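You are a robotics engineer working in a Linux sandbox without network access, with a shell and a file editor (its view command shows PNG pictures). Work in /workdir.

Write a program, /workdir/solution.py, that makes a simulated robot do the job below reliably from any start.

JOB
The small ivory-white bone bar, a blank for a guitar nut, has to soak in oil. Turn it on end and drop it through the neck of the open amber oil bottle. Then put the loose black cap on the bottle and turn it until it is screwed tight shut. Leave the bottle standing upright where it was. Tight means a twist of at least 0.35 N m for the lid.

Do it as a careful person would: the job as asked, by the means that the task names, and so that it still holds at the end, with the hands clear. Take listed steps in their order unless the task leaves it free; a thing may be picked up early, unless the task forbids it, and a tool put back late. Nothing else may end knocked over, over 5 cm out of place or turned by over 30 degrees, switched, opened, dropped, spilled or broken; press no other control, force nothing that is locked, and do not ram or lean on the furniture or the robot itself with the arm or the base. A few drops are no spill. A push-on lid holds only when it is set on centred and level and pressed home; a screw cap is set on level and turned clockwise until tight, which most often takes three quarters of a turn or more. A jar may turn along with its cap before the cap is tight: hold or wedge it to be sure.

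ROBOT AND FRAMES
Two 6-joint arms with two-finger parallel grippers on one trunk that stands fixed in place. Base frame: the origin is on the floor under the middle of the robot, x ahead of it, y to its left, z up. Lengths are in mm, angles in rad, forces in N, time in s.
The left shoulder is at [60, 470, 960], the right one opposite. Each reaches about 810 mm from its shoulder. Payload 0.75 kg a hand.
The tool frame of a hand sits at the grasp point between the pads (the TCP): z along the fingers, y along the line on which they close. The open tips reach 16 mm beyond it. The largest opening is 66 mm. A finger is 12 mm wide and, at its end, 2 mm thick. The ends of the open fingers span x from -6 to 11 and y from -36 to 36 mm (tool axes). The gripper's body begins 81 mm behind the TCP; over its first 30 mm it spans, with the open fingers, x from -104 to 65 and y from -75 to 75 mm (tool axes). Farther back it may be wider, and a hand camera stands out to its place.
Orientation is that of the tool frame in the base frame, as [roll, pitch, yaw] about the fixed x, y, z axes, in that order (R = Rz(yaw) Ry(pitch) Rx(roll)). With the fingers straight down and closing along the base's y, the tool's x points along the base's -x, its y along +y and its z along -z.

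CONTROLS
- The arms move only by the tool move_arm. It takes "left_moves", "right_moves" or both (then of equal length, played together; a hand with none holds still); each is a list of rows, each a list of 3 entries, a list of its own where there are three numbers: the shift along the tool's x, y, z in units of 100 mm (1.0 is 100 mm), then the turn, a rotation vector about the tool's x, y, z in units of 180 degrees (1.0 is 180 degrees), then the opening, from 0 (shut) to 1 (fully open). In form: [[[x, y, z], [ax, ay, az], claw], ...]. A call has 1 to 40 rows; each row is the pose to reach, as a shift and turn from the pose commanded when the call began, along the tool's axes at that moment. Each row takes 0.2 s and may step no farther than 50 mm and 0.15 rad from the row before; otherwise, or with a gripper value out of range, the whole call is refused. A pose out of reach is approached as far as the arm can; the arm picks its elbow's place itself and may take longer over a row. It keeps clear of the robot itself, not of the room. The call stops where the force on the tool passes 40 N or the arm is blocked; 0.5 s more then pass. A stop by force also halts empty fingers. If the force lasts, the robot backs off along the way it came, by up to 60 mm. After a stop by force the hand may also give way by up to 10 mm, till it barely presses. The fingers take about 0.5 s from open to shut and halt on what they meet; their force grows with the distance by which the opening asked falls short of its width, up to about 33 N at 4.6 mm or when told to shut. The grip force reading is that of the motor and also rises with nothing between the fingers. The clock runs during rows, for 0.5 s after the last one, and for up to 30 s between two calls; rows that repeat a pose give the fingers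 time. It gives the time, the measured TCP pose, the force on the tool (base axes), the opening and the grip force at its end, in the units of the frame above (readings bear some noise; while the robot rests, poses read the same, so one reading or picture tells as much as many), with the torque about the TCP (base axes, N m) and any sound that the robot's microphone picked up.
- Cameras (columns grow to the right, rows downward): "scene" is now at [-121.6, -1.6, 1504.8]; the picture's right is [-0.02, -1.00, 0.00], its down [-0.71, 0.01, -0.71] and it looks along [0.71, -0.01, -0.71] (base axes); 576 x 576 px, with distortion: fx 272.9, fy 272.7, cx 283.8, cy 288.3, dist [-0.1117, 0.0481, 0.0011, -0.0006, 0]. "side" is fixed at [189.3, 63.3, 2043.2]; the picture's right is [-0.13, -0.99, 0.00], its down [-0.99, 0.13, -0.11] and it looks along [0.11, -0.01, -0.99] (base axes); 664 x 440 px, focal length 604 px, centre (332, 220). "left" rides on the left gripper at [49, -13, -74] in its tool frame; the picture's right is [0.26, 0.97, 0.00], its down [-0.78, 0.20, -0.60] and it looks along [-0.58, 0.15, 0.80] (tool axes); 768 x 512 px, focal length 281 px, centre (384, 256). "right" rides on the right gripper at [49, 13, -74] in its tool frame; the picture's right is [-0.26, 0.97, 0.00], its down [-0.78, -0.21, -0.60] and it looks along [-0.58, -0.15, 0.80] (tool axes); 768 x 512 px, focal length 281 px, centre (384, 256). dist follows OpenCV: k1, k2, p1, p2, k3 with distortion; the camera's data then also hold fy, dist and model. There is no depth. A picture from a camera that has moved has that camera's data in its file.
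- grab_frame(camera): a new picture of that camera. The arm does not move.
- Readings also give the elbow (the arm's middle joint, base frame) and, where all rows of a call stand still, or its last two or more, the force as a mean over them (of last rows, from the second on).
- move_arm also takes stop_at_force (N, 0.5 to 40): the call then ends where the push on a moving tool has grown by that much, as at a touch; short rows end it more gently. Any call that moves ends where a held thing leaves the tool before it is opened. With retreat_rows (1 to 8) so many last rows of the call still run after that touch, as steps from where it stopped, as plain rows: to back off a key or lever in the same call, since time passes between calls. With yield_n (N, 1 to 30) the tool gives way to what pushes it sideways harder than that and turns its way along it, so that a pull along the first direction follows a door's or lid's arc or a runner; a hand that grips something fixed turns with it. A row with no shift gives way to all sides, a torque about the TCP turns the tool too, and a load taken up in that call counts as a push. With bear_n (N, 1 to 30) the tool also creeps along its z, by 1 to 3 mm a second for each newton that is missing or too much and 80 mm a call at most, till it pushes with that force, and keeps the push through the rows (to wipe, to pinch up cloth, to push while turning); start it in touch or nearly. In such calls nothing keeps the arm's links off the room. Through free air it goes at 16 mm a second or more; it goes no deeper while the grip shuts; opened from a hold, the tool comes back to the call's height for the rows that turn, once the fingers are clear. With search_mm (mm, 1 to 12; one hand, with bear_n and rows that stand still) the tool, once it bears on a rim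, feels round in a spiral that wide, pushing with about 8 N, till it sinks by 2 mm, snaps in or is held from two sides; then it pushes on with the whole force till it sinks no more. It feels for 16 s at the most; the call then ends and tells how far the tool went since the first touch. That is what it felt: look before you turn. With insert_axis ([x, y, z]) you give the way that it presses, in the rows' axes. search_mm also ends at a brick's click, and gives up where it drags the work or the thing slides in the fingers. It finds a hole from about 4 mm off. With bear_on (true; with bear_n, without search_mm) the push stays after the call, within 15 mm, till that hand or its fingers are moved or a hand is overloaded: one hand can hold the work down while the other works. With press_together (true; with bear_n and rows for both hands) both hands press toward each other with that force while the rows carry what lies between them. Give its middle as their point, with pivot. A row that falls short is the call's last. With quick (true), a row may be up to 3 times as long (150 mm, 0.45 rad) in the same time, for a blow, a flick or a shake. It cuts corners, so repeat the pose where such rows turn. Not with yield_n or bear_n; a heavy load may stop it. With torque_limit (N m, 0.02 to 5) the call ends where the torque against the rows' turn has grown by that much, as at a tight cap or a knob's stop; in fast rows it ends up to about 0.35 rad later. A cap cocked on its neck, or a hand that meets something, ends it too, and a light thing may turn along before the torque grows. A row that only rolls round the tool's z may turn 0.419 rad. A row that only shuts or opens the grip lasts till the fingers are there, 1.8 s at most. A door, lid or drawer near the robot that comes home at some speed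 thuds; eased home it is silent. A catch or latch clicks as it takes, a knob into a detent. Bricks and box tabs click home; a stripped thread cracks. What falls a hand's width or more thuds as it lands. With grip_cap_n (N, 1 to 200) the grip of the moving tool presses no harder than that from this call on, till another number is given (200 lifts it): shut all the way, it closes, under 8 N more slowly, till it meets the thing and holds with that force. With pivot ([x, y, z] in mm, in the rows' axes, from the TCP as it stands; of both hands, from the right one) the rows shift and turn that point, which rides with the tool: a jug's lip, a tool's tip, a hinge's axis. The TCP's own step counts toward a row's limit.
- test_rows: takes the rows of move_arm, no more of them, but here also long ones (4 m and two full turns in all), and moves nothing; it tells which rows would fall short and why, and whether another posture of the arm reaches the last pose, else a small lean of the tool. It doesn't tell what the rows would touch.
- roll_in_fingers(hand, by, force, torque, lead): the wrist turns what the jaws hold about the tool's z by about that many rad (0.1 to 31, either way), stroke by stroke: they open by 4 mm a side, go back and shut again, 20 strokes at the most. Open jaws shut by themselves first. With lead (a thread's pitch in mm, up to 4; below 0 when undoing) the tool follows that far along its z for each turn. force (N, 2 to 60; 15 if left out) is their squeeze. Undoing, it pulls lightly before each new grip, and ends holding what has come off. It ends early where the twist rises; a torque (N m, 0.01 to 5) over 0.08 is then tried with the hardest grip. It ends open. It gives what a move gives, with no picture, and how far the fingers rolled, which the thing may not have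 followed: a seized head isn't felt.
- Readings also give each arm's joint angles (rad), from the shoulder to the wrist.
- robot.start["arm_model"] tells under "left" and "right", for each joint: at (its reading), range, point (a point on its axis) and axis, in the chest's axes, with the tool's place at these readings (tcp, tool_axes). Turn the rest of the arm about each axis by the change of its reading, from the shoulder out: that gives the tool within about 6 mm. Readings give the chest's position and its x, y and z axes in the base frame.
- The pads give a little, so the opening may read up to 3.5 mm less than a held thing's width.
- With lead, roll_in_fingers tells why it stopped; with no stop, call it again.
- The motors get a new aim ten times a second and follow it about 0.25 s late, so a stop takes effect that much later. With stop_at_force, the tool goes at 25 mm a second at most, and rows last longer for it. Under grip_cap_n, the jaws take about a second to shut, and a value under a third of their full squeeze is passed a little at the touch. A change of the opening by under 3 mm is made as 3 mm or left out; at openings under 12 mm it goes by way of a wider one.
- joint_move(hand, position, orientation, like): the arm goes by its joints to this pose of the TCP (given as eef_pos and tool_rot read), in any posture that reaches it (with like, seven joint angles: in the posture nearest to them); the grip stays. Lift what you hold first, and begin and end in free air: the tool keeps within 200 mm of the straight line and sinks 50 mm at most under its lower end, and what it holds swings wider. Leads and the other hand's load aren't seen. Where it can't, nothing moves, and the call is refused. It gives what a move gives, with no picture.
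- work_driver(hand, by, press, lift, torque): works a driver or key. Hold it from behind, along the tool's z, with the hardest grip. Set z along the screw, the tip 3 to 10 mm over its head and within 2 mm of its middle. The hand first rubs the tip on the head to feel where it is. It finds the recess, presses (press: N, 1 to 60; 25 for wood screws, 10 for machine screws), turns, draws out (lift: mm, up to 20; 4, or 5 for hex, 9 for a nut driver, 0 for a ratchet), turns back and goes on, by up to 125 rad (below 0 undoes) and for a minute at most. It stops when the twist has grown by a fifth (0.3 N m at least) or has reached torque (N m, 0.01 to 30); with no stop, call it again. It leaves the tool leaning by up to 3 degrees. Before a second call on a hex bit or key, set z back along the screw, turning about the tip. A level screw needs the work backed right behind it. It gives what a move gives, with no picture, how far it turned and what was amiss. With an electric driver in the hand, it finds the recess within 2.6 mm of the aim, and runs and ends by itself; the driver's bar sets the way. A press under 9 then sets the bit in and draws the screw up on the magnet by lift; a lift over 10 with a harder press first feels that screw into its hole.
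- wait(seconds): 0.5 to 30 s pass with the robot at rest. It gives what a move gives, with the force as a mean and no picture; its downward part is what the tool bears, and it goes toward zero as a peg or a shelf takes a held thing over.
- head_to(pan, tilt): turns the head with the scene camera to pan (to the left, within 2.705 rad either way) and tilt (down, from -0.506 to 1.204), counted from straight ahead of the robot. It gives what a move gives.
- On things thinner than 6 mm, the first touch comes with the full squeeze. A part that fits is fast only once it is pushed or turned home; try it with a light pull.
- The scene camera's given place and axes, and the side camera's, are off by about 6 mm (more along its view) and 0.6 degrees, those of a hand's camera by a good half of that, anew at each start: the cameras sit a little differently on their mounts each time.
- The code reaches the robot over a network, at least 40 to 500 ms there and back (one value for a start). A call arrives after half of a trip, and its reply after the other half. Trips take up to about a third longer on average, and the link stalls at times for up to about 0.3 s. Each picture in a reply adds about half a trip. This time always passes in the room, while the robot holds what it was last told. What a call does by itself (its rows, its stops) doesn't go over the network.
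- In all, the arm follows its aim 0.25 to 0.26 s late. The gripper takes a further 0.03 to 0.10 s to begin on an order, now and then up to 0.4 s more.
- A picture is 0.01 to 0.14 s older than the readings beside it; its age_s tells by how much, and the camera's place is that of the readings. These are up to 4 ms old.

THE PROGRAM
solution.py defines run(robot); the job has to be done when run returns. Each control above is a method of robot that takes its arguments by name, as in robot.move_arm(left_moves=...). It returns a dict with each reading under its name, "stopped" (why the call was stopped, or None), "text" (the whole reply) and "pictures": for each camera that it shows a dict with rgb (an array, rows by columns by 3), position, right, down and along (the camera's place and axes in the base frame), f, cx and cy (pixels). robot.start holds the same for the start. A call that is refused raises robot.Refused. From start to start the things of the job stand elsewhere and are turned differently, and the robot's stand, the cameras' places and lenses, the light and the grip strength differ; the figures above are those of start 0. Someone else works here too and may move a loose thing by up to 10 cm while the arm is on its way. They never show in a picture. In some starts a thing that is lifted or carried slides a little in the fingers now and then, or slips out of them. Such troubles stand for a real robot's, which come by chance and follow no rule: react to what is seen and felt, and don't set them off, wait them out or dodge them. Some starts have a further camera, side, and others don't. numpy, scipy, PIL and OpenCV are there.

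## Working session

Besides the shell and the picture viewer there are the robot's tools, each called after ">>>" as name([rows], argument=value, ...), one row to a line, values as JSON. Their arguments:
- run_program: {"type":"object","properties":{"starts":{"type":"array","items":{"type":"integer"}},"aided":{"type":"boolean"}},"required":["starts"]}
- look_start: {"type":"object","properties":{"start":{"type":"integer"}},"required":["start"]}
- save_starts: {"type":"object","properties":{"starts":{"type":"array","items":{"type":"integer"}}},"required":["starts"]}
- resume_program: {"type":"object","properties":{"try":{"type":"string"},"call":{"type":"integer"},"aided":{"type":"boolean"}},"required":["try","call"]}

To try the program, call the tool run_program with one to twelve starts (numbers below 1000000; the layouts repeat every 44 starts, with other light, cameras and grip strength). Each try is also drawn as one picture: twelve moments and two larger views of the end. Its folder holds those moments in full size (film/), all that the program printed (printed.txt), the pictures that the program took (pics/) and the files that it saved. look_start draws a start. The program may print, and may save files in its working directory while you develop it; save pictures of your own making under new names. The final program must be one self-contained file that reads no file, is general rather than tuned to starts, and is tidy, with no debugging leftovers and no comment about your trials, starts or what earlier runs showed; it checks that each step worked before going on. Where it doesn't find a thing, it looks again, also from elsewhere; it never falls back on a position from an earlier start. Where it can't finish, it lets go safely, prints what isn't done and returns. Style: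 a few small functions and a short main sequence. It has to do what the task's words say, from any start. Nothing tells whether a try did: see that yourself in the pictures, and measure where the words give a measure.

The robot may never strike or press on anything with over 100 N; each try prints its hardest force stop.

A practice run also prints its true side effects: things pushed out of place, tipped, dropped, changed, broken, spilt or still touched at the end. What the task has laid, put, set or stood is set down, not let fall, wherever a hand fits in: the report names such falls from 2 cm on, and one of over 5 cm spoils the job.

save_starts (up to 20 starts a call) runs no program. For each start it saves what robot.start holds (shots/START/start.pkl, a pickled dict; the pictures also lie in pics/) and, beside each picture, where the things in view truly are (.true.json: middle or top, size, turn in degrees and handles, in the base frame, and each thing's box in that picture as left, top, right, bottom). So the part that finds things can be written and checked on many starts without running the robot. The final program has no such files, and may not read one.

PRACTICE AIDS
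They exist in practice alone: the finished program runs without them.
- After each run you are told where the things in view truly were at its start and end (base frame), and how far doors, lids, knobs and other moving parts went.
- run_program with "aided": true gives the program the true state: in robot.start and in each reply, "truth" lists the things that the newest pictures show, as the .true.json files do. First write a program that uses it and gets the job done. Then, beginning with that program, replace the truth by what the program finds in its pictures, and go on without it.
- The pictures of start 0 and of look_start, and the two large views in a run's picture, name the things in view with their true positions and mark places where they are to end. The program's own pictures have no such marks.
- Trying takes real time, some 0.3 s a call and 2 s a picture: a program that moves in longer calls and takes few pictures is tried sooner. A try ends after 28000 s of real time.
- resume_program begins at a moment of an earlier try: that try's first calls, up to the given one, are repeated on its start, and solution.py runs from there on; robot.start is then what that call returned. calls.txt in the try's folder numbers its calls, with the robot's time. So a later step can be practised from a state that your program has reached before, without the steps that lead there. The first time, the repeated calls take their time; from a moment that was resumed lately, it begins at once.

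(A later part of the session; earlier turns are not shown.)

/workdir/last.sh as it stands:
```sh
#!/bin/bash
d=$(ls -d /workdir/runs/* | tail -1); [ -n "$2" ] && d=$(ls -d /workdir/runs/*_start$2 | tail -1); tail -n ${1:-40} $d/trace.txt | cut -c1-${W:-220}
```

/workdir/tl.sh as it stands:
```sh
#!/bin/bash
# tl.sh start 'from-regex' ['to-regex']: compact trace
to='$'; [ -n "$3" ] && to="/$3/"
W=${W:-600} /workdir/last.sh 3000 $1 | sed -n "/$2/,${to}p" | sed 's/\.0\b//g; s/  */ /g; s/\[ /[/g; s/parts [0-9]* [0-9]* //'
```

```bash
cd /workdir; ./tl.sh 12 PECK FAILED | grep -v truth | cut -c1-150; for s in 20 1 2; do echo == $s; ./tl.sh $s . | grep -B3 FAILED | grep -v truth | cut -c1-170; done
```

```text
PECK 0 [0.5 0.6 -9.7] depth 9.4
#92(1) 206s r grip 45 -> 45.3 0.0N
#93(1) 207s r glide [303.2 -149.9 1076.1] err [-0.1 0.1 -6.4] 0.9deg wd454 F[0. 0. -9.]
work place left [300. -150. 900.]
#95(2) 214s r travel [293. -471. 1158.] q[0. -0.3 1.6 0. 1.9 0. ] err [-0.2 0.9 -2.4]
#98(3) 226s l travel [257. -32. 1122.] q[1.2 0. 1.7 -0. 0.3 -2.7] err [-0.9 -0.3 2.8]
 settle [101] [304.6 -148.5 900. ] moved [0.7 1.7 0. ] 0.0deg score 0.45
 settle [103] [304.8 -148.7 900. ] moved [0.9 1.5 0. ] 0.0deg score 0.45
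FAILED the bottle is no longer where it was
== 20
#78(2) 149s r glide [538.6 -84.6 929.1] err [1.4 0.3 4.6] 0.6deg wd501 F[3. -0. 8.]
#81(3) 152s r glide [538.6 -84.6 919.1] err [2.5 2.1 14.1] 1.8deg wd499 F[-2. -1. 24.]
#82(1) 173s r grip 0 -> 20.5 27.6N
FAILED the cap is not in the fingers
--
 settle [190] [315.4 -155.4 900. ] moved [1.4 0. 0. ] 0.0deg score 0.42
 settle [192] [315.6 -155.5 900. ] moved [1.6 -0.1 0. ] 0.0deg score 0.43
FAILED the bottle is no longer where it was
--
 settle [266] [318.3 -156.3 900. ] moved [3.6 0.4 0. ] 0.0deg score 0.45
 settle [268] [318.3 -156.3 900. ] moved [3.6 0.4 0. ] 0.0deg score 0.45
FAILED the bottle is no longer where it was
--
 settle [342] [320.2 -156. 900. ] moved [2.6 1.7 0. ] 0.0deg score 0.43
 settle [344] [320.2 -156. 900. ] moved [2.6 1.7 0. ] 0.0deg score 0.44
FAILED the bottle is no longer where it was
== 1
 settle [203] [300.1 -153.6 900. ] moved [-1.7 0. 0. ] 0.0deg score 0.42
 settle [205] [300.2 -153.6 900. ] moved [-1.6 0. 0. ] 0.0deg score 0.41
FAILED the bottle is no longer where it was
--
 settle [277] [301.3 -155.2 900. ] moved [-0.3 0. 0. ] 0.0deg score 0.44
 settle [279] [301.3 -155.2 900. ] moved [-0.3 0. 0. ] 0.0deg score 0.44
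FAILED the bottle is no longer where it was
--
#287(1) 488s l glide [284.7 -108.4 968.6] err [-0.6 -3.4 2.4] 0.7deg wd428 F[7. -17. -4.]
#290(3) 492s l travel [389. 21. 1113.] q[0. -0.3 1.6 0. 1.9 0. ] err [91.9 -443.4 -45.3]
#292(2) 496s l travel [373. -10. 1210.] q[0.4 0.1 1.4 -0. 0.7 2.8] err [-193.4 -247.1 86.9]
FAILED the left arm refused to move: row 1 steps farther than a row can; nothing moved
--
 settle [352] [299.9 -157.3 900. ] moved [-2.6 -0.2 0. ] 0.0deg score 0.40
#354(2) 597s l glide [298.8 -154.4 960.9] err [32.3 81.4 177.5] 67.3deg wd476 F[-9. 13. 0.]
FAILED a pose is out of the left arm's reach
== 2
 settle [204] [295.2 -147.3 900. ] moved [-1.1 -0.3 0. ] 0.0deg score 0.45
 settle [206] [295.2 -147.4 900. ] moved [-1.1 -0.3 0. ] 0.0deg score 0.44
FAILED the bottle is no longer where it was
--
 settle [260] [295.4 -147.9 900. ] moved [0. 0.2 0. ] 0.0deg score 0.48
 settle [262] [295.5 -147.9 900. ] moved [0.1 0.2 0. ] 0.0deg score 0.46
FAILED the bottle is no longer where it was
--
 settle [315] [295.2 -147.7 900. ] moved [0. 0.2 0. ] 0.0deg score 0.46
 settle [317] [295.2 -147.3 900. ] moved [0. 0.6 0. ] 0.0deg score 0.46
FAILED the bottle is no longer where it was
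--
 settle [372] [295.6 -147.6 900. ] moved [0.4 0.6 0. ] 0.0deg score 0.48
 settle [374] [295.6 -147.6 900. ] moved [0.4 0.6 0. ] 0.0deg score 0.49
FAILED the bottle is no longer where it was
```

```bash
cd /workdir; ls; wc -l src/*.py; cat mk.sh tl.sh sum.sh last.sh
```

```text
__pycache__
cache
dev
last.sh
mk.sh
pics
runs
shots
solution.py
src
src_v1
start0
sum.sh
t0.py
t1.py
t2.py
t3.py
t4.py
t5.py
t6.py
tl.sh
x1.py
x2.py
   74 src/a_geom.py
   65 src/b_kin.py
  112 src/c_view.py
  117 src/d_see.py
  142 src/e_arm.py
   87 src/f_plan.py
  367 src/g_job.py
  964 total
#!/bin/bash
# mk.sh [nocache] [extra.py]: dev build
cd /workdir; { cat src/*.py; [ -n "$2" ] && cat $2; cat dev/shim.py; [ "$1" = nocache ] && echo "CACHE=False" || echo "CACHE=True"; } > solution.py; python3 -m py_compile solution.py
#!/bin/bash
# tl.sh start 'from-regex' ['to-regex']: compact trace
to='$'; [ -n "$3" ] && to="/$3/"
W=${W:-600} /workdir/last.sh 3000 $1 | sed -n "/$2/,${to}p" | sed 's/\.0\b//g; s/  */ /g; s/\[ /[/g; s/parts [0-9]* [0-9]* //'
#!/bin/bash
for s in "$@"; do echo "== $s"; /workdir/tl.sh $s . | grep -E "^(cal med|FAILED|PECK|BAR AT|TWISTS|carried|pick|bar in hand)|leaves|sound|Sound" | sed 's/^\(.\{190\}\).*/\1/' | tr '\n' '|'; echo; done
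#!/bin/bash
d=$(ls -d /workdir/runs/* | tail -1); [ -n "$2" ] && d=$(ls -d /workdir/runs/*_start$2 | tail -1); tail -n ${1:-40} $d/trace.txt | cut -c1-${W:-220}
```

```bash
cd /workdir; cat src/a_geom.py src/b_kin.py src/c_view.py
```

```text
"""Drop the bone nut blank into the oil bottle and screw the cap on tight.

Both arms first calibrate themselves on the wood grain of the bench, so that hand cameras and fingers share one
exact frame. Lengths are in mm, angles in rad, poses are 4 x 4 matrices in that frame.
"""
import itertools
from contextlib import contextmanager, suppress
from dataclasses import dataclass

import cv2
import numpy as np
from numpy.linalg import inv, norm
from scipy.ndimage import map_coordinates
from scipy.spatial.distance import cdist
from scipy.spatial.transform import Rotation

X, Y, Z = np.eye(3)
DEG = np.pi / 180
BENCH = 900.0                                   # height of the bench top


class Failed(Exception):
    """A step could not be done."""


# ---------------------------------------------------------------- geometry

def rot(axis, angle=1.0):
    return cv2.Rodrigues(np.asarray(axis, float) * angle)[0]


def rotvec(R):
    return Rotation.from_matrix(R[:3, :3]).as_rotvec()


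def frame(R=np.eye(3), p=(0, 0, 0)):
    T = np.eye(4)
    T[:3, :3], T[:3, 3] = R, p
    return T


def twist(x):
    return frame(rot(x[:3]), x[3:6])


def apply(T, points):
    return np.asarray(points, float) @ T[:3, :3].T + T[:3, 3]


def shifted(T, by):
    return frame(p=by) @ T


def between(A, B, step):
    """Poses on the straight way from A to B, at most step apart."""
    shift, turn = B[:3, 3] - A[:3, 3], rotvec(inv(A) @ B)
    n = int(max(norm(shift) / step, norm(turn) / 0.06)) + 1
    return [frame(A[:3, :3] @ rot(turn, k / n), A[:3, 3] + shift * k / n) for k in range(1, n + 1)]


def aim(heading, pitch, roll=0.0):
    """Tool axes with the fingers swung up from straight down by pitch, toward heading."""
    return rot(Z, heading) @ rot(Y, -pitch) @ np.diag([-1.0, 1, -1]) @ rot(Z, roll)


def fit(residual, sigma, widths):
    """Robust Gauss-Newton fit with Gaussian priors round zero; one step for each outlier width."""
    x = np.zeros(len(sigma))
    for width in widths:
        r = residual(x)
        J = np.array([(residual(x + step) - r) * 1e3 for step in np.diag(sigma * 1e-3)]).T
        Jw = 0.1 * J.T / (width ** 2 + r ** 2)
        x -= sigma * np.linalg.solve(Jw @ J + np.eye(len(x)), Jw @ r + x / sigma)
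    return x
# ---------------------------------------------------------------- one arm

JOINTS = [0, 1, 3, 4, 5, 6]
PARK = np.array([0, -0.337, 1.585, 0, 1.9, 0])


class Kinematics:
    """Closed-form model of an arm, and the errors (base, joint zeros, camera mount) between readings and truth."""

    def __init__(self, start, name):
        model = start["arm_model"][name]
        points = np.array(model["point"])
        upper = points[3] - points[1]
        self.name, self.sign = name, model["axis"][0][2]
        self.shoulder = points[1] + start["chest position"]
        self.links = norm(upper), norm(points[5] - points[3]), norm(model["tcp"] - points[5])
        self.bend = np.arctan2(upper @ rot(Z, self.sign * model["at"][0]) @ X, upper[2]) - model["at"][1]
        self.limits = np.array(model["range"])[JOINTS]
        self.set_errors(np.zeros(17))

    def set_errors(self, x):
        self.base = frame(p=self.shoulder) @ twist(x[:6]) @ frame(p=-self.shoulder)
        self.zeros = np.r_[0, x[6:11]]
        self.mount = twist(x[11:])

    def fk(self, q):
        turn = rot(Z, self.sign * q[0])
        forearm = turn @ rot(Y, q[1] + q[2] - np.pi / 2)
        R = forearm @ rot(X, self.sign * q[3]) @ rot(Y, q[4]) @ rot(X, self.sign * q[5]) @ rot(Y, np.pi / 2)
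        directions = [turn @ rot(Y, q[1] + self.bend) @ Z, forearm[:, 0], R[:, 2]]
        return frame(R, self.shoulder + np.dot(self.links, directions))

    def ik(self, T):
        """The joint angles for T in both postures of the wrist; none if it is out of reach."""
        a, b, hand = self.links
        wrist = T[:3, 3] - T[:3, 2] * hand - self.shoulder
        d = norm(wrist)
        if not 100 < d < a + b:
            return []
        heading, rise = np.arctan2(wrist[1], wrist[0]), np.arcsin(wrist[2] / d)
        lift = np.pi / 2 - rise - np.arccos((a * a + d * d - b * b) / (2 * a * d)) - self.bend
        dip = np.arccos((b * b + d * d - a * a) / (2 * b * d)) - rise
        M = (rot(Z, heading) @ rot(Y, dip)).T @ T[:3, :3] @ rot(Y, -np.pi / 2)
        return [np.array([self.sign * heading, lift, dip + np.pi / 2 - lift,
                          self.sign * np.arctan2(k * M[1, 0], -k * M[2, 0]), k * np.arccos(np.clip(M[0, 0], -1, 1)),
                          self.sign * np.arctan2(k * M[0, 1], k * M[0, 2])]) for k in (1, -1)]

    def true_pose(self, q):
        return self.base @ self.fk(q + self.zeros)

    def postures(self, T):
        """Joint readings, inside the joints' ranges, at which the tool truly is at T."""
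        both = [q - self.zeros for q in self.ik(inv(self.base) @ T)]
        return [q for q in both if np.all(q > self.limits[:, 0] + 0.06) and np.all(q < self.limits[:, 1] - 0.06)]

    def stretch(self, T):
        return norm(T[:3, 3] - T[:3, 2] * self.links[2] - self.shoulder)

    def bearing(self, point):
        return np.arctan2(point[1] - self.shoulder[1], point[0] - self.shoulder[0])

    def lag(self, q):
        """How far each joint's command must be off its place to move it backward, and forward."""
        arm = norm((apply(self.fk(q), -100 * Z) - self.shoulder)[:2])
        return np.array([[-2, -0.080 * arm, -12, -2, -4, -3], [2, -0.009 * arm, -2, 2, 4, 3]]) / 1000


# ---------------------------------------------------------------- pictures

MAP_ORIGIN, MAP_STEP, MAP_SIZE = np.array([210.0, -480.0]), 0.8, (720, 1200)


class View:
    """A hand camera's picture with the camera's true pose."""

    def __init__(self, arm, q, picture):
        self.arm, self.q, rgb = arm, q, picture["rgb"].astype(np.float32)
        self.rgb = rgb  #DEV
        axes = np.array([picture[key] for key in ("right", "down", "along")]).T
        self.read = frame(Rotation.from_matrix(axes).as_matrix(), picture["position"])
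        f = picture["f"]
        self.K = np.array([[f, 0, picture["cx"] - 0.5], [0, f, picture["cy"] - 0.5], [0, 0, 1]])
        self.colour = np.log(cv2.GaussianBlur(rgb, (0, 0), 0.6) + 20)
        self.level = self.colour[..., 1:].mean(2)
        self.pale = self.level > np.percentile(self.level, 92) - 0.55
        self.glare = (rgb.min(2) > 250).mean()
        self.update()

    def update(self):
        self.T = self.arm.true_pose(self.q) @ inv(self.arm.fk(self.q)) @ self.read @ self.arm.mount
        self.eye, self.rays = self.T[:3, 3], (self.T[:3, :3] @ inv(self.K)).T

    def project(self, points):
        p = (points - self.eye) @ self.T[:3, :3] @ self.K.T
        return p[..., :2] / np.maximum(p[..., 2:], 1e-3)

    def on_bench(self, pixels):
        rays = pixels @ self.rays[:2] + self.rays[2]
        return self.eye + rays * (BENCH - self.eye[2]) / rays[:, 2:]

    def from_above(self, image, z=BENCH):
        """The image laid onto the plane at height z; zero where that is not seen, or only at a flat angle."""
        corner = np.r_[MAP_ORIGIN, z] - self.eye
        H = self.K @ self.T[:3, :3].T @ np.c_[X * MAP_STEP, Y * MAP_STEP, corner]
        out = cv2.warpPerspective(image.astype(np.float32), H, MAP_SIZE, flags=cv2.WARP_INVERSE_MAP | cv2.INTER_LINEAR)
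        i, j = np.arange(MAP_SIZE[0])[None], np.arange(MAP_SIZE[1])[:, None]
        far = np.hypot(corner[0] + i * MAP_STEP, corner[1] + j * MAP_STEP) > -2 * corner[2]
        out[far | (H[2, 0] * i + H[2, 1] * j + H[2, 2] < 1)] = 0
        return out


def shrunk(mask, radius):
    return cv2.erode(mask.astype(np.uint8), cv2.getStructuringElement(cv2.MORPH_ELLIPSE, (2 * radius + 1,) * 2))


def masked_blur(image, mask, sigma):
    mask = mask.astype(np.float32)
    return cv2.GaussianBlur(image * mask, (0, 0), sigma) / (cv2.GaussianBlur(mask, (0, 0), sigma) + 1e-4)


# ---------------------------------------------------------------- calibration

ERROR_SIZES = np.r_[0.7 * DEG, 0.7 * DEG, 2 * DEG, 2, 2, 2, [3 * DEG] * 5, [0.4 * DEG] * 3, 3, 3, 5]


def grain_features(view):
    """SIFT features of the bench's grain seen from above: places on the bench, pixels, descriptors."""
    mask = view.from_above(shrunk(view.pale, 3)) > 0.99
    if mask.sum() < 5000:
        return None
    level = view.from_above(view.level)
    grain = (masked_blur(level, mask, 0.8) - masked_blur(level, mask, 6)) * mask
    grain = np.clip(128 + 22 * grain / (np.median(np.abs(grain[mask])) + 1e-4), 0, 255).astype(np.uint8)
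    sift = cv2.SIFT_create(1200, contrastThreshold=0.01, edgeThreshold=20)
    keys, descriptors = sift.detectAndCompute(grain, shrunk(mask, 6))
    if len(keys) < 20:
        return None
    places = MAP_ORIGIN + MAP_STEP * np.array([key.pt for key in keys])
    return places, view.project(np.c_[places, np.full(len(places), BENCH)]), descriptors


def match_grain(a, b):
    """Pixels of the same spots of the bench in two views."""
    near = (cdist(a[0], b[0]) < 90).astype(np.uint8)
    best = cv2.BFMatcher().knnMatch(a[2], b[2], 2, mask=near)
    pairs = np.array([(m[0].queryIdx, m[0].trainIdx) for m in best
                      if len(m) == 2 and m[0].distance < 0.8 * m[1].distance])
    if len(pairs) < 12:
        return None
    good = cv2.findHomography(a[0][pairs[:, 0]], b[0][pairs[:, 1]], cv2.RANSAC, 1.5)[1].ravel() > 0
    pairs = pairs[good][::1 + good.sum() // 80]
    return (a[1][pairs[:, 0]], b[1][pairs[:, 1]]) if len(pairs) >= 10 else None


def calibrate(arms, views):
    """Fits both arms' errors so that all views agree on the bench.

    Returns the spots of bare bench that agree, and for each arm how many of its views take part.
    """
    seen = [(view, features) for view in views if (features := grain_features(view))]
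    links = [(v, w, *pixels) for (v, a), (w, b) in itertools.combinations(seen, 2) if (pixels := match_grain(a, b))]
    if not links:
        return np.zeros((0, 2)), [0, 0]

    def gaps(x):
        for arm, errors in zip(arms, x.reshape(2, -1)):
            arm.set_errors(errors)
        for view in views:
            view.update()
        return [np.c_[w.project(v.on_bench(a)) - b, v.project(w.on_bench(b)) - a] for v, w, a, b in links]

    x = fit(lambda x: np.concatenate(gaps(x)).ravel(), np.tile(ERROR_SIZES, 2), [30, 10, 3, 1, 0.5, 0.5])
    agree = [norm(gap, axis=1) < 1.5 for gap in gaps(x)]
    calibrate.x = x; calibrate.med = np.median(np.abs(np.concatenate(gaps(x))))  #DEV
    used = {view for link, good in zip(links, agree) if good.mean() > 0.5 for view in link[:2]}
    spots = np.concatenate([v.on_bench(a[good])[:, :2] for (v, _, a, _), good in zip(links, agree)])
    return spots, [sum(view.arm is arm for view in used) for arm in arms]
```

```bash
cd /workdir; cat src/d_see.py src/e_arm.py
```

```text
# ---------------------------------------------------------------- things

def cylinder(radius, *heights):
    return np.array([radius * rot(Z, k * np.pi / 16) @ X + z * Z for k in range(32) for z in heights])


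def box(*spans):
    return np.array(list(itertools.product(*spans)), float)


@dataclass(eq=False)
class Thing:
    """A thing's shape, in a frame on the bench under its middle."""
    name: str
    parts: list                 # convex outlines, each with the mix of log colours that rises from outside to inside
    patch: tuple                # height, length and width of the level patch by which it is spotted from above
    least: float                # the share of its outlines that must show
    balls: list                 # (x, y, z, radius) that fill it, to keep clear of
    pose: np.ndarray = None


RIM = 128.0                     # height of the bottle's mouth
BRIGHT, WARM, AMBER = np.array([[0, 0.5, 0.5], [2, 0, -1], [1, 0, -1]])
RING = [(cylinder(13.6, 110, 111.5), -2 * WARM), (cylinder(10.9, 110.8), 2 * WARM)]     # black, round the bottle's neck
CAPPED = [(cylinder(14, 110, RIM + 5), -2 * WARM)]
SHOULDER = [(np.r_[cylinder(23.8, 70, 80), cylinder(11.5, 108)], 2.5 * AMBER)]


def bottle_shape():
    balls = [(0, 0, z, r) for z, r in ((5, 25), (25, 25), (45, 25), (65, 25), (85, 22), (105, 15), (118, 15))]
    return Thing("bottle", RING, (80, 40, 40), 0.5, balls)


def cap_shape():
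    return Thing("cap", [(cylinder(14, 0, 16), -2.5 * BRIGHT)], (8, 24, 24), 0.7, [(0, 0, 3, 16)])


def bar_shape(width=5, height=9):
    top = box((-22, 22), (-width / 2, width / 2), [height])
    return Thing("bar", [(top, 8 * BRIGHT)], (height, 42, width - 1), 0.78, [(x, 0, 3, 7) for x in (-17, -6, 6, 17)])


def balls_of(*things):
    return np.concatenate([np.c_[apply(t.pose, np.array(t.balls)[:, :3]), np.array(t.balls)[:, 3]]
                           for t in things if t.pose is not None] + [[(0, 0, 0, 0)]])


ON_BENCH = np.diag([0, 0, 0.04, 1, 1, 0])[2:5]
IN_FINGERS = np.diag([0, 0.04, 0, 1, 0, 1])[1::2]


def outline(view, corners):
    """Points round the silhouette of a convex shape, and their outward directions in the picture."""
    pixels = view.project(corners).astype(np.float32)
    ring = cv2.convexHull(pixels, returnPoints=False).ravel()
    ring = np.r_[ring, ring[0]]
    sides = np.diff(pixels[ring], axis=0)
    way = np.r_[0, np.cumsum(norm(sides, axis=1))]
    at = (np.arange(80) + 0.5) / 80 * way[-1]
    along = sides[np.searchsorted(way, at) - 1]
    points = np.array([np.interp(at, way, c) for c in corners[ring].T]).T
    return points, along[:, ::-1] * [1, -1] / norm(along, axis=1, keepdims=True)


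def contrast(view, parts, poses, gap):
    """For each pose, the share of the parts' outlines that lies on edges of the picture; without a mix, on any edge."""
    scores, moves = [], poses @ inv(poses[0])
    for corners, mix in parts:
        level = np.where(view.arm.clear, view.level if mix is None else view.colour @ mix, np.nan)
        points, out = outline(view, apply(poses[0], corners))
        pixels = view.project(points @ moves[:, :3, :3].transpose(0, 2, 1) + moves[:, None, :3, 3])
        inner, outer = (map_coordinates(level, (pixels + side * gap * out).T[::-1], order=1, cval=np.nan)
                        for side in (-1, 1))
        rise = np.nan_to_num(inner - outer)
        scores.append(np.tanh(4 * np.abs(rise) if mix is None else rise).mean(0))
    return np.mean(scores, 0)


def settle(views, parts, pose, freedoms):
    """Searches ever finer along the freedoms (twists in the thing's frame) for the pose that fits the views best."""
    for reach, scale, gap in ((5, 1.7, 2.5), (2, 1, 2), (3, 0.4, 1.5), (2, 0.15, 1.2)):
        steps = itertools.product(sorted(range(-reach, reach + 1), key=abs), repeat=len(freedoms))
        poses = pose @ np.array([twist(step @ freedoms * scale) for step in steps])
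        pose = poses[sum(contrast(view, parts, poses, gap) for view in views).argmax()]
    scores = sorted(contrast(view, parts, pose[None], 1.8)[0] for view in views)
    return pose, np.mean(scores[-1 - len(scores) // 8:])


def candidates(thing, views, bench):
    """The likeliest poses of a thing on the bench, from all views laid over each other at its height."""
    (height, length, width), gain = thing.patch, thing.parts[0][1].sum()
    total = count = 0
    for view in views:
        mask = view.from_above(view.arm.clear, BENCH + height) > 0.99
        level = view.from_above(view.level, BENCH + height)
        total = total + np.tanh((level - masked_blur(level, mask & (view.from_above(view.pale, BENCH + height) > 0.5), 20)) * gain) * mask
        count = count + mask
    merged = (total / (count + 0.5)).astype(np.float32)
    grid = np.dstack(np.meshgrid(*[np.arange(-45, 46) * MAP_STEP] * 2))
    yaws, answers = np.arange(0, np.pi, 0.13) if length > width else [0], []
    for yaw in yaws:
        beyond = (np.abs(grid @ rot(Z, yaw)[:2, :2]) - [length / 2, width / 2]).max(2)
        inner, outer = beyond < 0, (beyond > 1) & (beyond < 3 + width / 3)
        answers.append(cv2.filter2D(merged, -1, inner / inner.sum() - outer / outer.sum()))
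    best = np.max(answers, 0) * bench
    for _ in range(4):
        j, i = np.unravel_index(best.argmax(), best.shape)
        cv2.circle(best, (int(i), int(j)), 30, 0, -1)
        yield frame(rot(Z, yaws[np.argmax([a[j, i] for a in answers])]), np.r_[MAP_ORIGIN + MAP_STEP * np.array([i, j]), BENCH])


def bench_map(spots):
    """The part of the map that the spots span."""
    hull = cv2.convexHull(((spots - MAP_ORIGIN) / MAP_STEP).astype(np.int32))
    return cv2.fillConvexPoly(np.zeros(MAP_SIZE[::-1], np.uint8), hull, 1)


# ---------------------------------------------------------------- moving an arm

OPEN = 66.0
FINGERS = np.array([[(-8, 30, -20), (12, 42, 16)], [(-8, -42, -20), (12, -30, 16)],
                    [(-25, 30, -81), (27, 68, -20)], [(-25, -68, -81), (27, -30, -20)]])
BODY = np.array([[(-45, -75, -130), (65, 75, -81)], [(-104, -35, -130), (0, 35, -81)],
                 [(-45, -45, -240), (45, 45, -130)], [(36, -28, -88), (56, 28, -62)]])
BODY_CORNERS = np.concatenate([box(*part.T) for part in BODY])
HIGH = 1060.0                                   # a hand that travels keeps above this


def lowest(T):
    return min(apply(T, BODY_CORNERS)[:, 2].min(), T[2, 3] - 35)


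def clearance(T, balls):
    """The least gap between the open hand and some balls (x, y, z, radius)."""
    centres, parts = apply(inv(T), balls[:, :3])[:, None], np.r_[FINGERS, BODY]
    return (norm(centres - np.clip(centres, parts[:, 0], parts[:, 1]), axis=2) - balls[:, 3:]).min()


class Arm(Kinematics):
    """An arm that is moved by true poses."""

    def __init__(self, robot, name):
        super().__init__(robot.start, name)
        self.robot, self.opening, self.clear = robot, OPEN, None
        self.note(robot.start)
        self.command = self.q

    def note(self, reply):
        position, turn, joints, self.width = (reply[f"{self.name}_{key}"] for key in
                                              ("eef_pos", "tool_rot", "joint angles", "gripper_width"))
        joints = np.array(joints)[JOINTS]
        finer = self.ik(frame(Rotation.from_euler("xyz", turn).as_matrix(), position))
        self.q = next((q for q in finer if np.abs(q - joints).max() < 0.03), joints)

    @property
    def pose(self):
        return self.true_pose(self.q)

    def call(self, control, **arguments):
        try:
            reply = getattr(self.robot, control)(**arguments)
        except self.robot.Refused as refusal:
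            raise Failed(f"the {self.name} arm refused to move: {refusal}")
        self.note(reply)
        return reply

    def look(self):
        """A picture from where the hand is; if the bench is burnt out in it, the best of three."""
        self.call("wait", seconds=0.5)
        views = []
        while not views or len(views) < 3 and views[-1].glare > 0.08:
            views.append(View(self, self.q, self.robot.grab_frame(camera=self.name)["pictures"][self.name]))
        return min(views, key=lambda view: view.glare)

    def send(self, commands, openings, **options):
        """One call of move_arm, from the first joint command through the others."""
        steps = inv(self.fk(commands[0])) @ np.array([self.fk(q) for q in commands[1:]])
        rows = [[(step[:3, 3] / 100).tolist(), (rotvec(step) / np.pi).tolist(), float(opening / OPEN)]
                for step, opening in zip(steps, openings)]
        self.command = commands[-1]
        reply = self.call("move_arm", **{f"{self.name}_moves": rows}, **options)
        if reply["stopped"]:
            self.command = self.q
            raise Failed(f"the {self.name} arm {reply['stopped']}")
        return reply

    def follow(self, path):
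        """Moves through joint angles, each joint commanded ahead by the lag that it has in its direction."""
        at, lead, commands = self.q, self.command - self.q, [self.command]
        for q in path:
            moves = np.abs(q - at) > 0.001
            lead, at = np.where(moves, np.where(q < at, *self.lag(q)), lead), np.where(moves, q, at)
            step = inv(self.fk(commands[-1])) @ self.fk(at + lead)
            rows = int(max(norm(step[:3, 3]) / 45, norm(rotvec(step)) / 0.14)) + 1
            commands += list(np.linspace(commands[-1], at + lead, rows + 1)[1:])
        for first in range(0, len(commands) - 1, 20):
            self.send(commands[first:first + 21], [self.opening] * 20)

    def trace(self, poses):
        path = [self.q]
        for T in poses:
            path.append(min(self.postures(T), key=lambda q: norm(q - path[-1]), default=np.inf))
            if norm(path[-1] - path[-2]) > 1:
                raise Failed(f"a pose is out of the {self.name} arm's reach")
        self.follow(path[1:])

    def glide(self, T, step=10, corrections=3):
        """Goes straight to T, and corrects what the soft joints have left."""
        self.trace(between(self.pose, T, step))
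        for _ in range(corrections):
            error = inv(T) @ self.pose
            if norm(error[:3, 3]) < 0.9 and norm(rotvec(error)) < 0.012:
                return
            self.command = self.slack()
            self.trace([T])

    def slack(self):
        """The command nearest to the present one with which the arm presses on nothing."""
        return self.q + np.clip(self.command - self.q, *self.lag(self.q))

    def let_go(self, opening=OPEN):
        self.send([self.command, self.slack()], [self.opening])
        self.grip(opening)

    def grip(self, opening, **options):
        """Opens or shuts the fingers slowly. Returns the width that they come to."""
        openings = np.r_[np.linspace(self.width, opening, int(abs(opening - self.width) / 7) + 2)[1:], [opening] * 3]
        self.opening = opening
        self.send([self.command] * (len(openings) + 1), openings, **options)
        return self.width

    def roll(self, angle, rows, rest=0, **options):
        """Turns the last joint, clockwise as seen from the wrist. Returns the torque about the vertical."""
        turn = np.r_[np.linspace(0, angle, rows + 1), [angle] * rest]
        commands = self.command + np.outer(turn, [0, 0, 0, 0, 0, self.sign])
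        return self.send(commands, [self.opening] * (rows + rest), **options)[f"{self.name}_wrist_torque"][2]

    def raised(self, q, height):
        """q with the whole arm swung up at the shoulder till the hand is above height."""
        while lowest(self.true_pose(q)) < height and q[1] > self.limits[1, 0] + 0.1:
            q = q - [0, 0.02, 0, 0, 0, 0]
        return q

    def travel(self, q):
        """Goes up, over everything on the bench to above q, and down to it."""
        for height in HIGH + np.arange(0, 250, 20):
            start, end = self.raised(self.q, height), self.raised(q, height)
            if min(lowest(self.true_pose(way)) for way in np.linspace(start, end, 20)) > HIGH - 10:
                break
        for goal, step in ((start, 0.035), (end, 0.06), (q, 0.035)):
            rows = int(np.abs((goal - self.q) * [1, 1, 1, 0.5, 0.5, 0.5]).max() / step + 0.7)
            self.follow(np.linspace(self.q, goal, rows + 1)[1:])

    def park(self):
        self.opening = OPEN
        if norm(self.q - PARK) > 0.2:
            self.travel(PARK)
```

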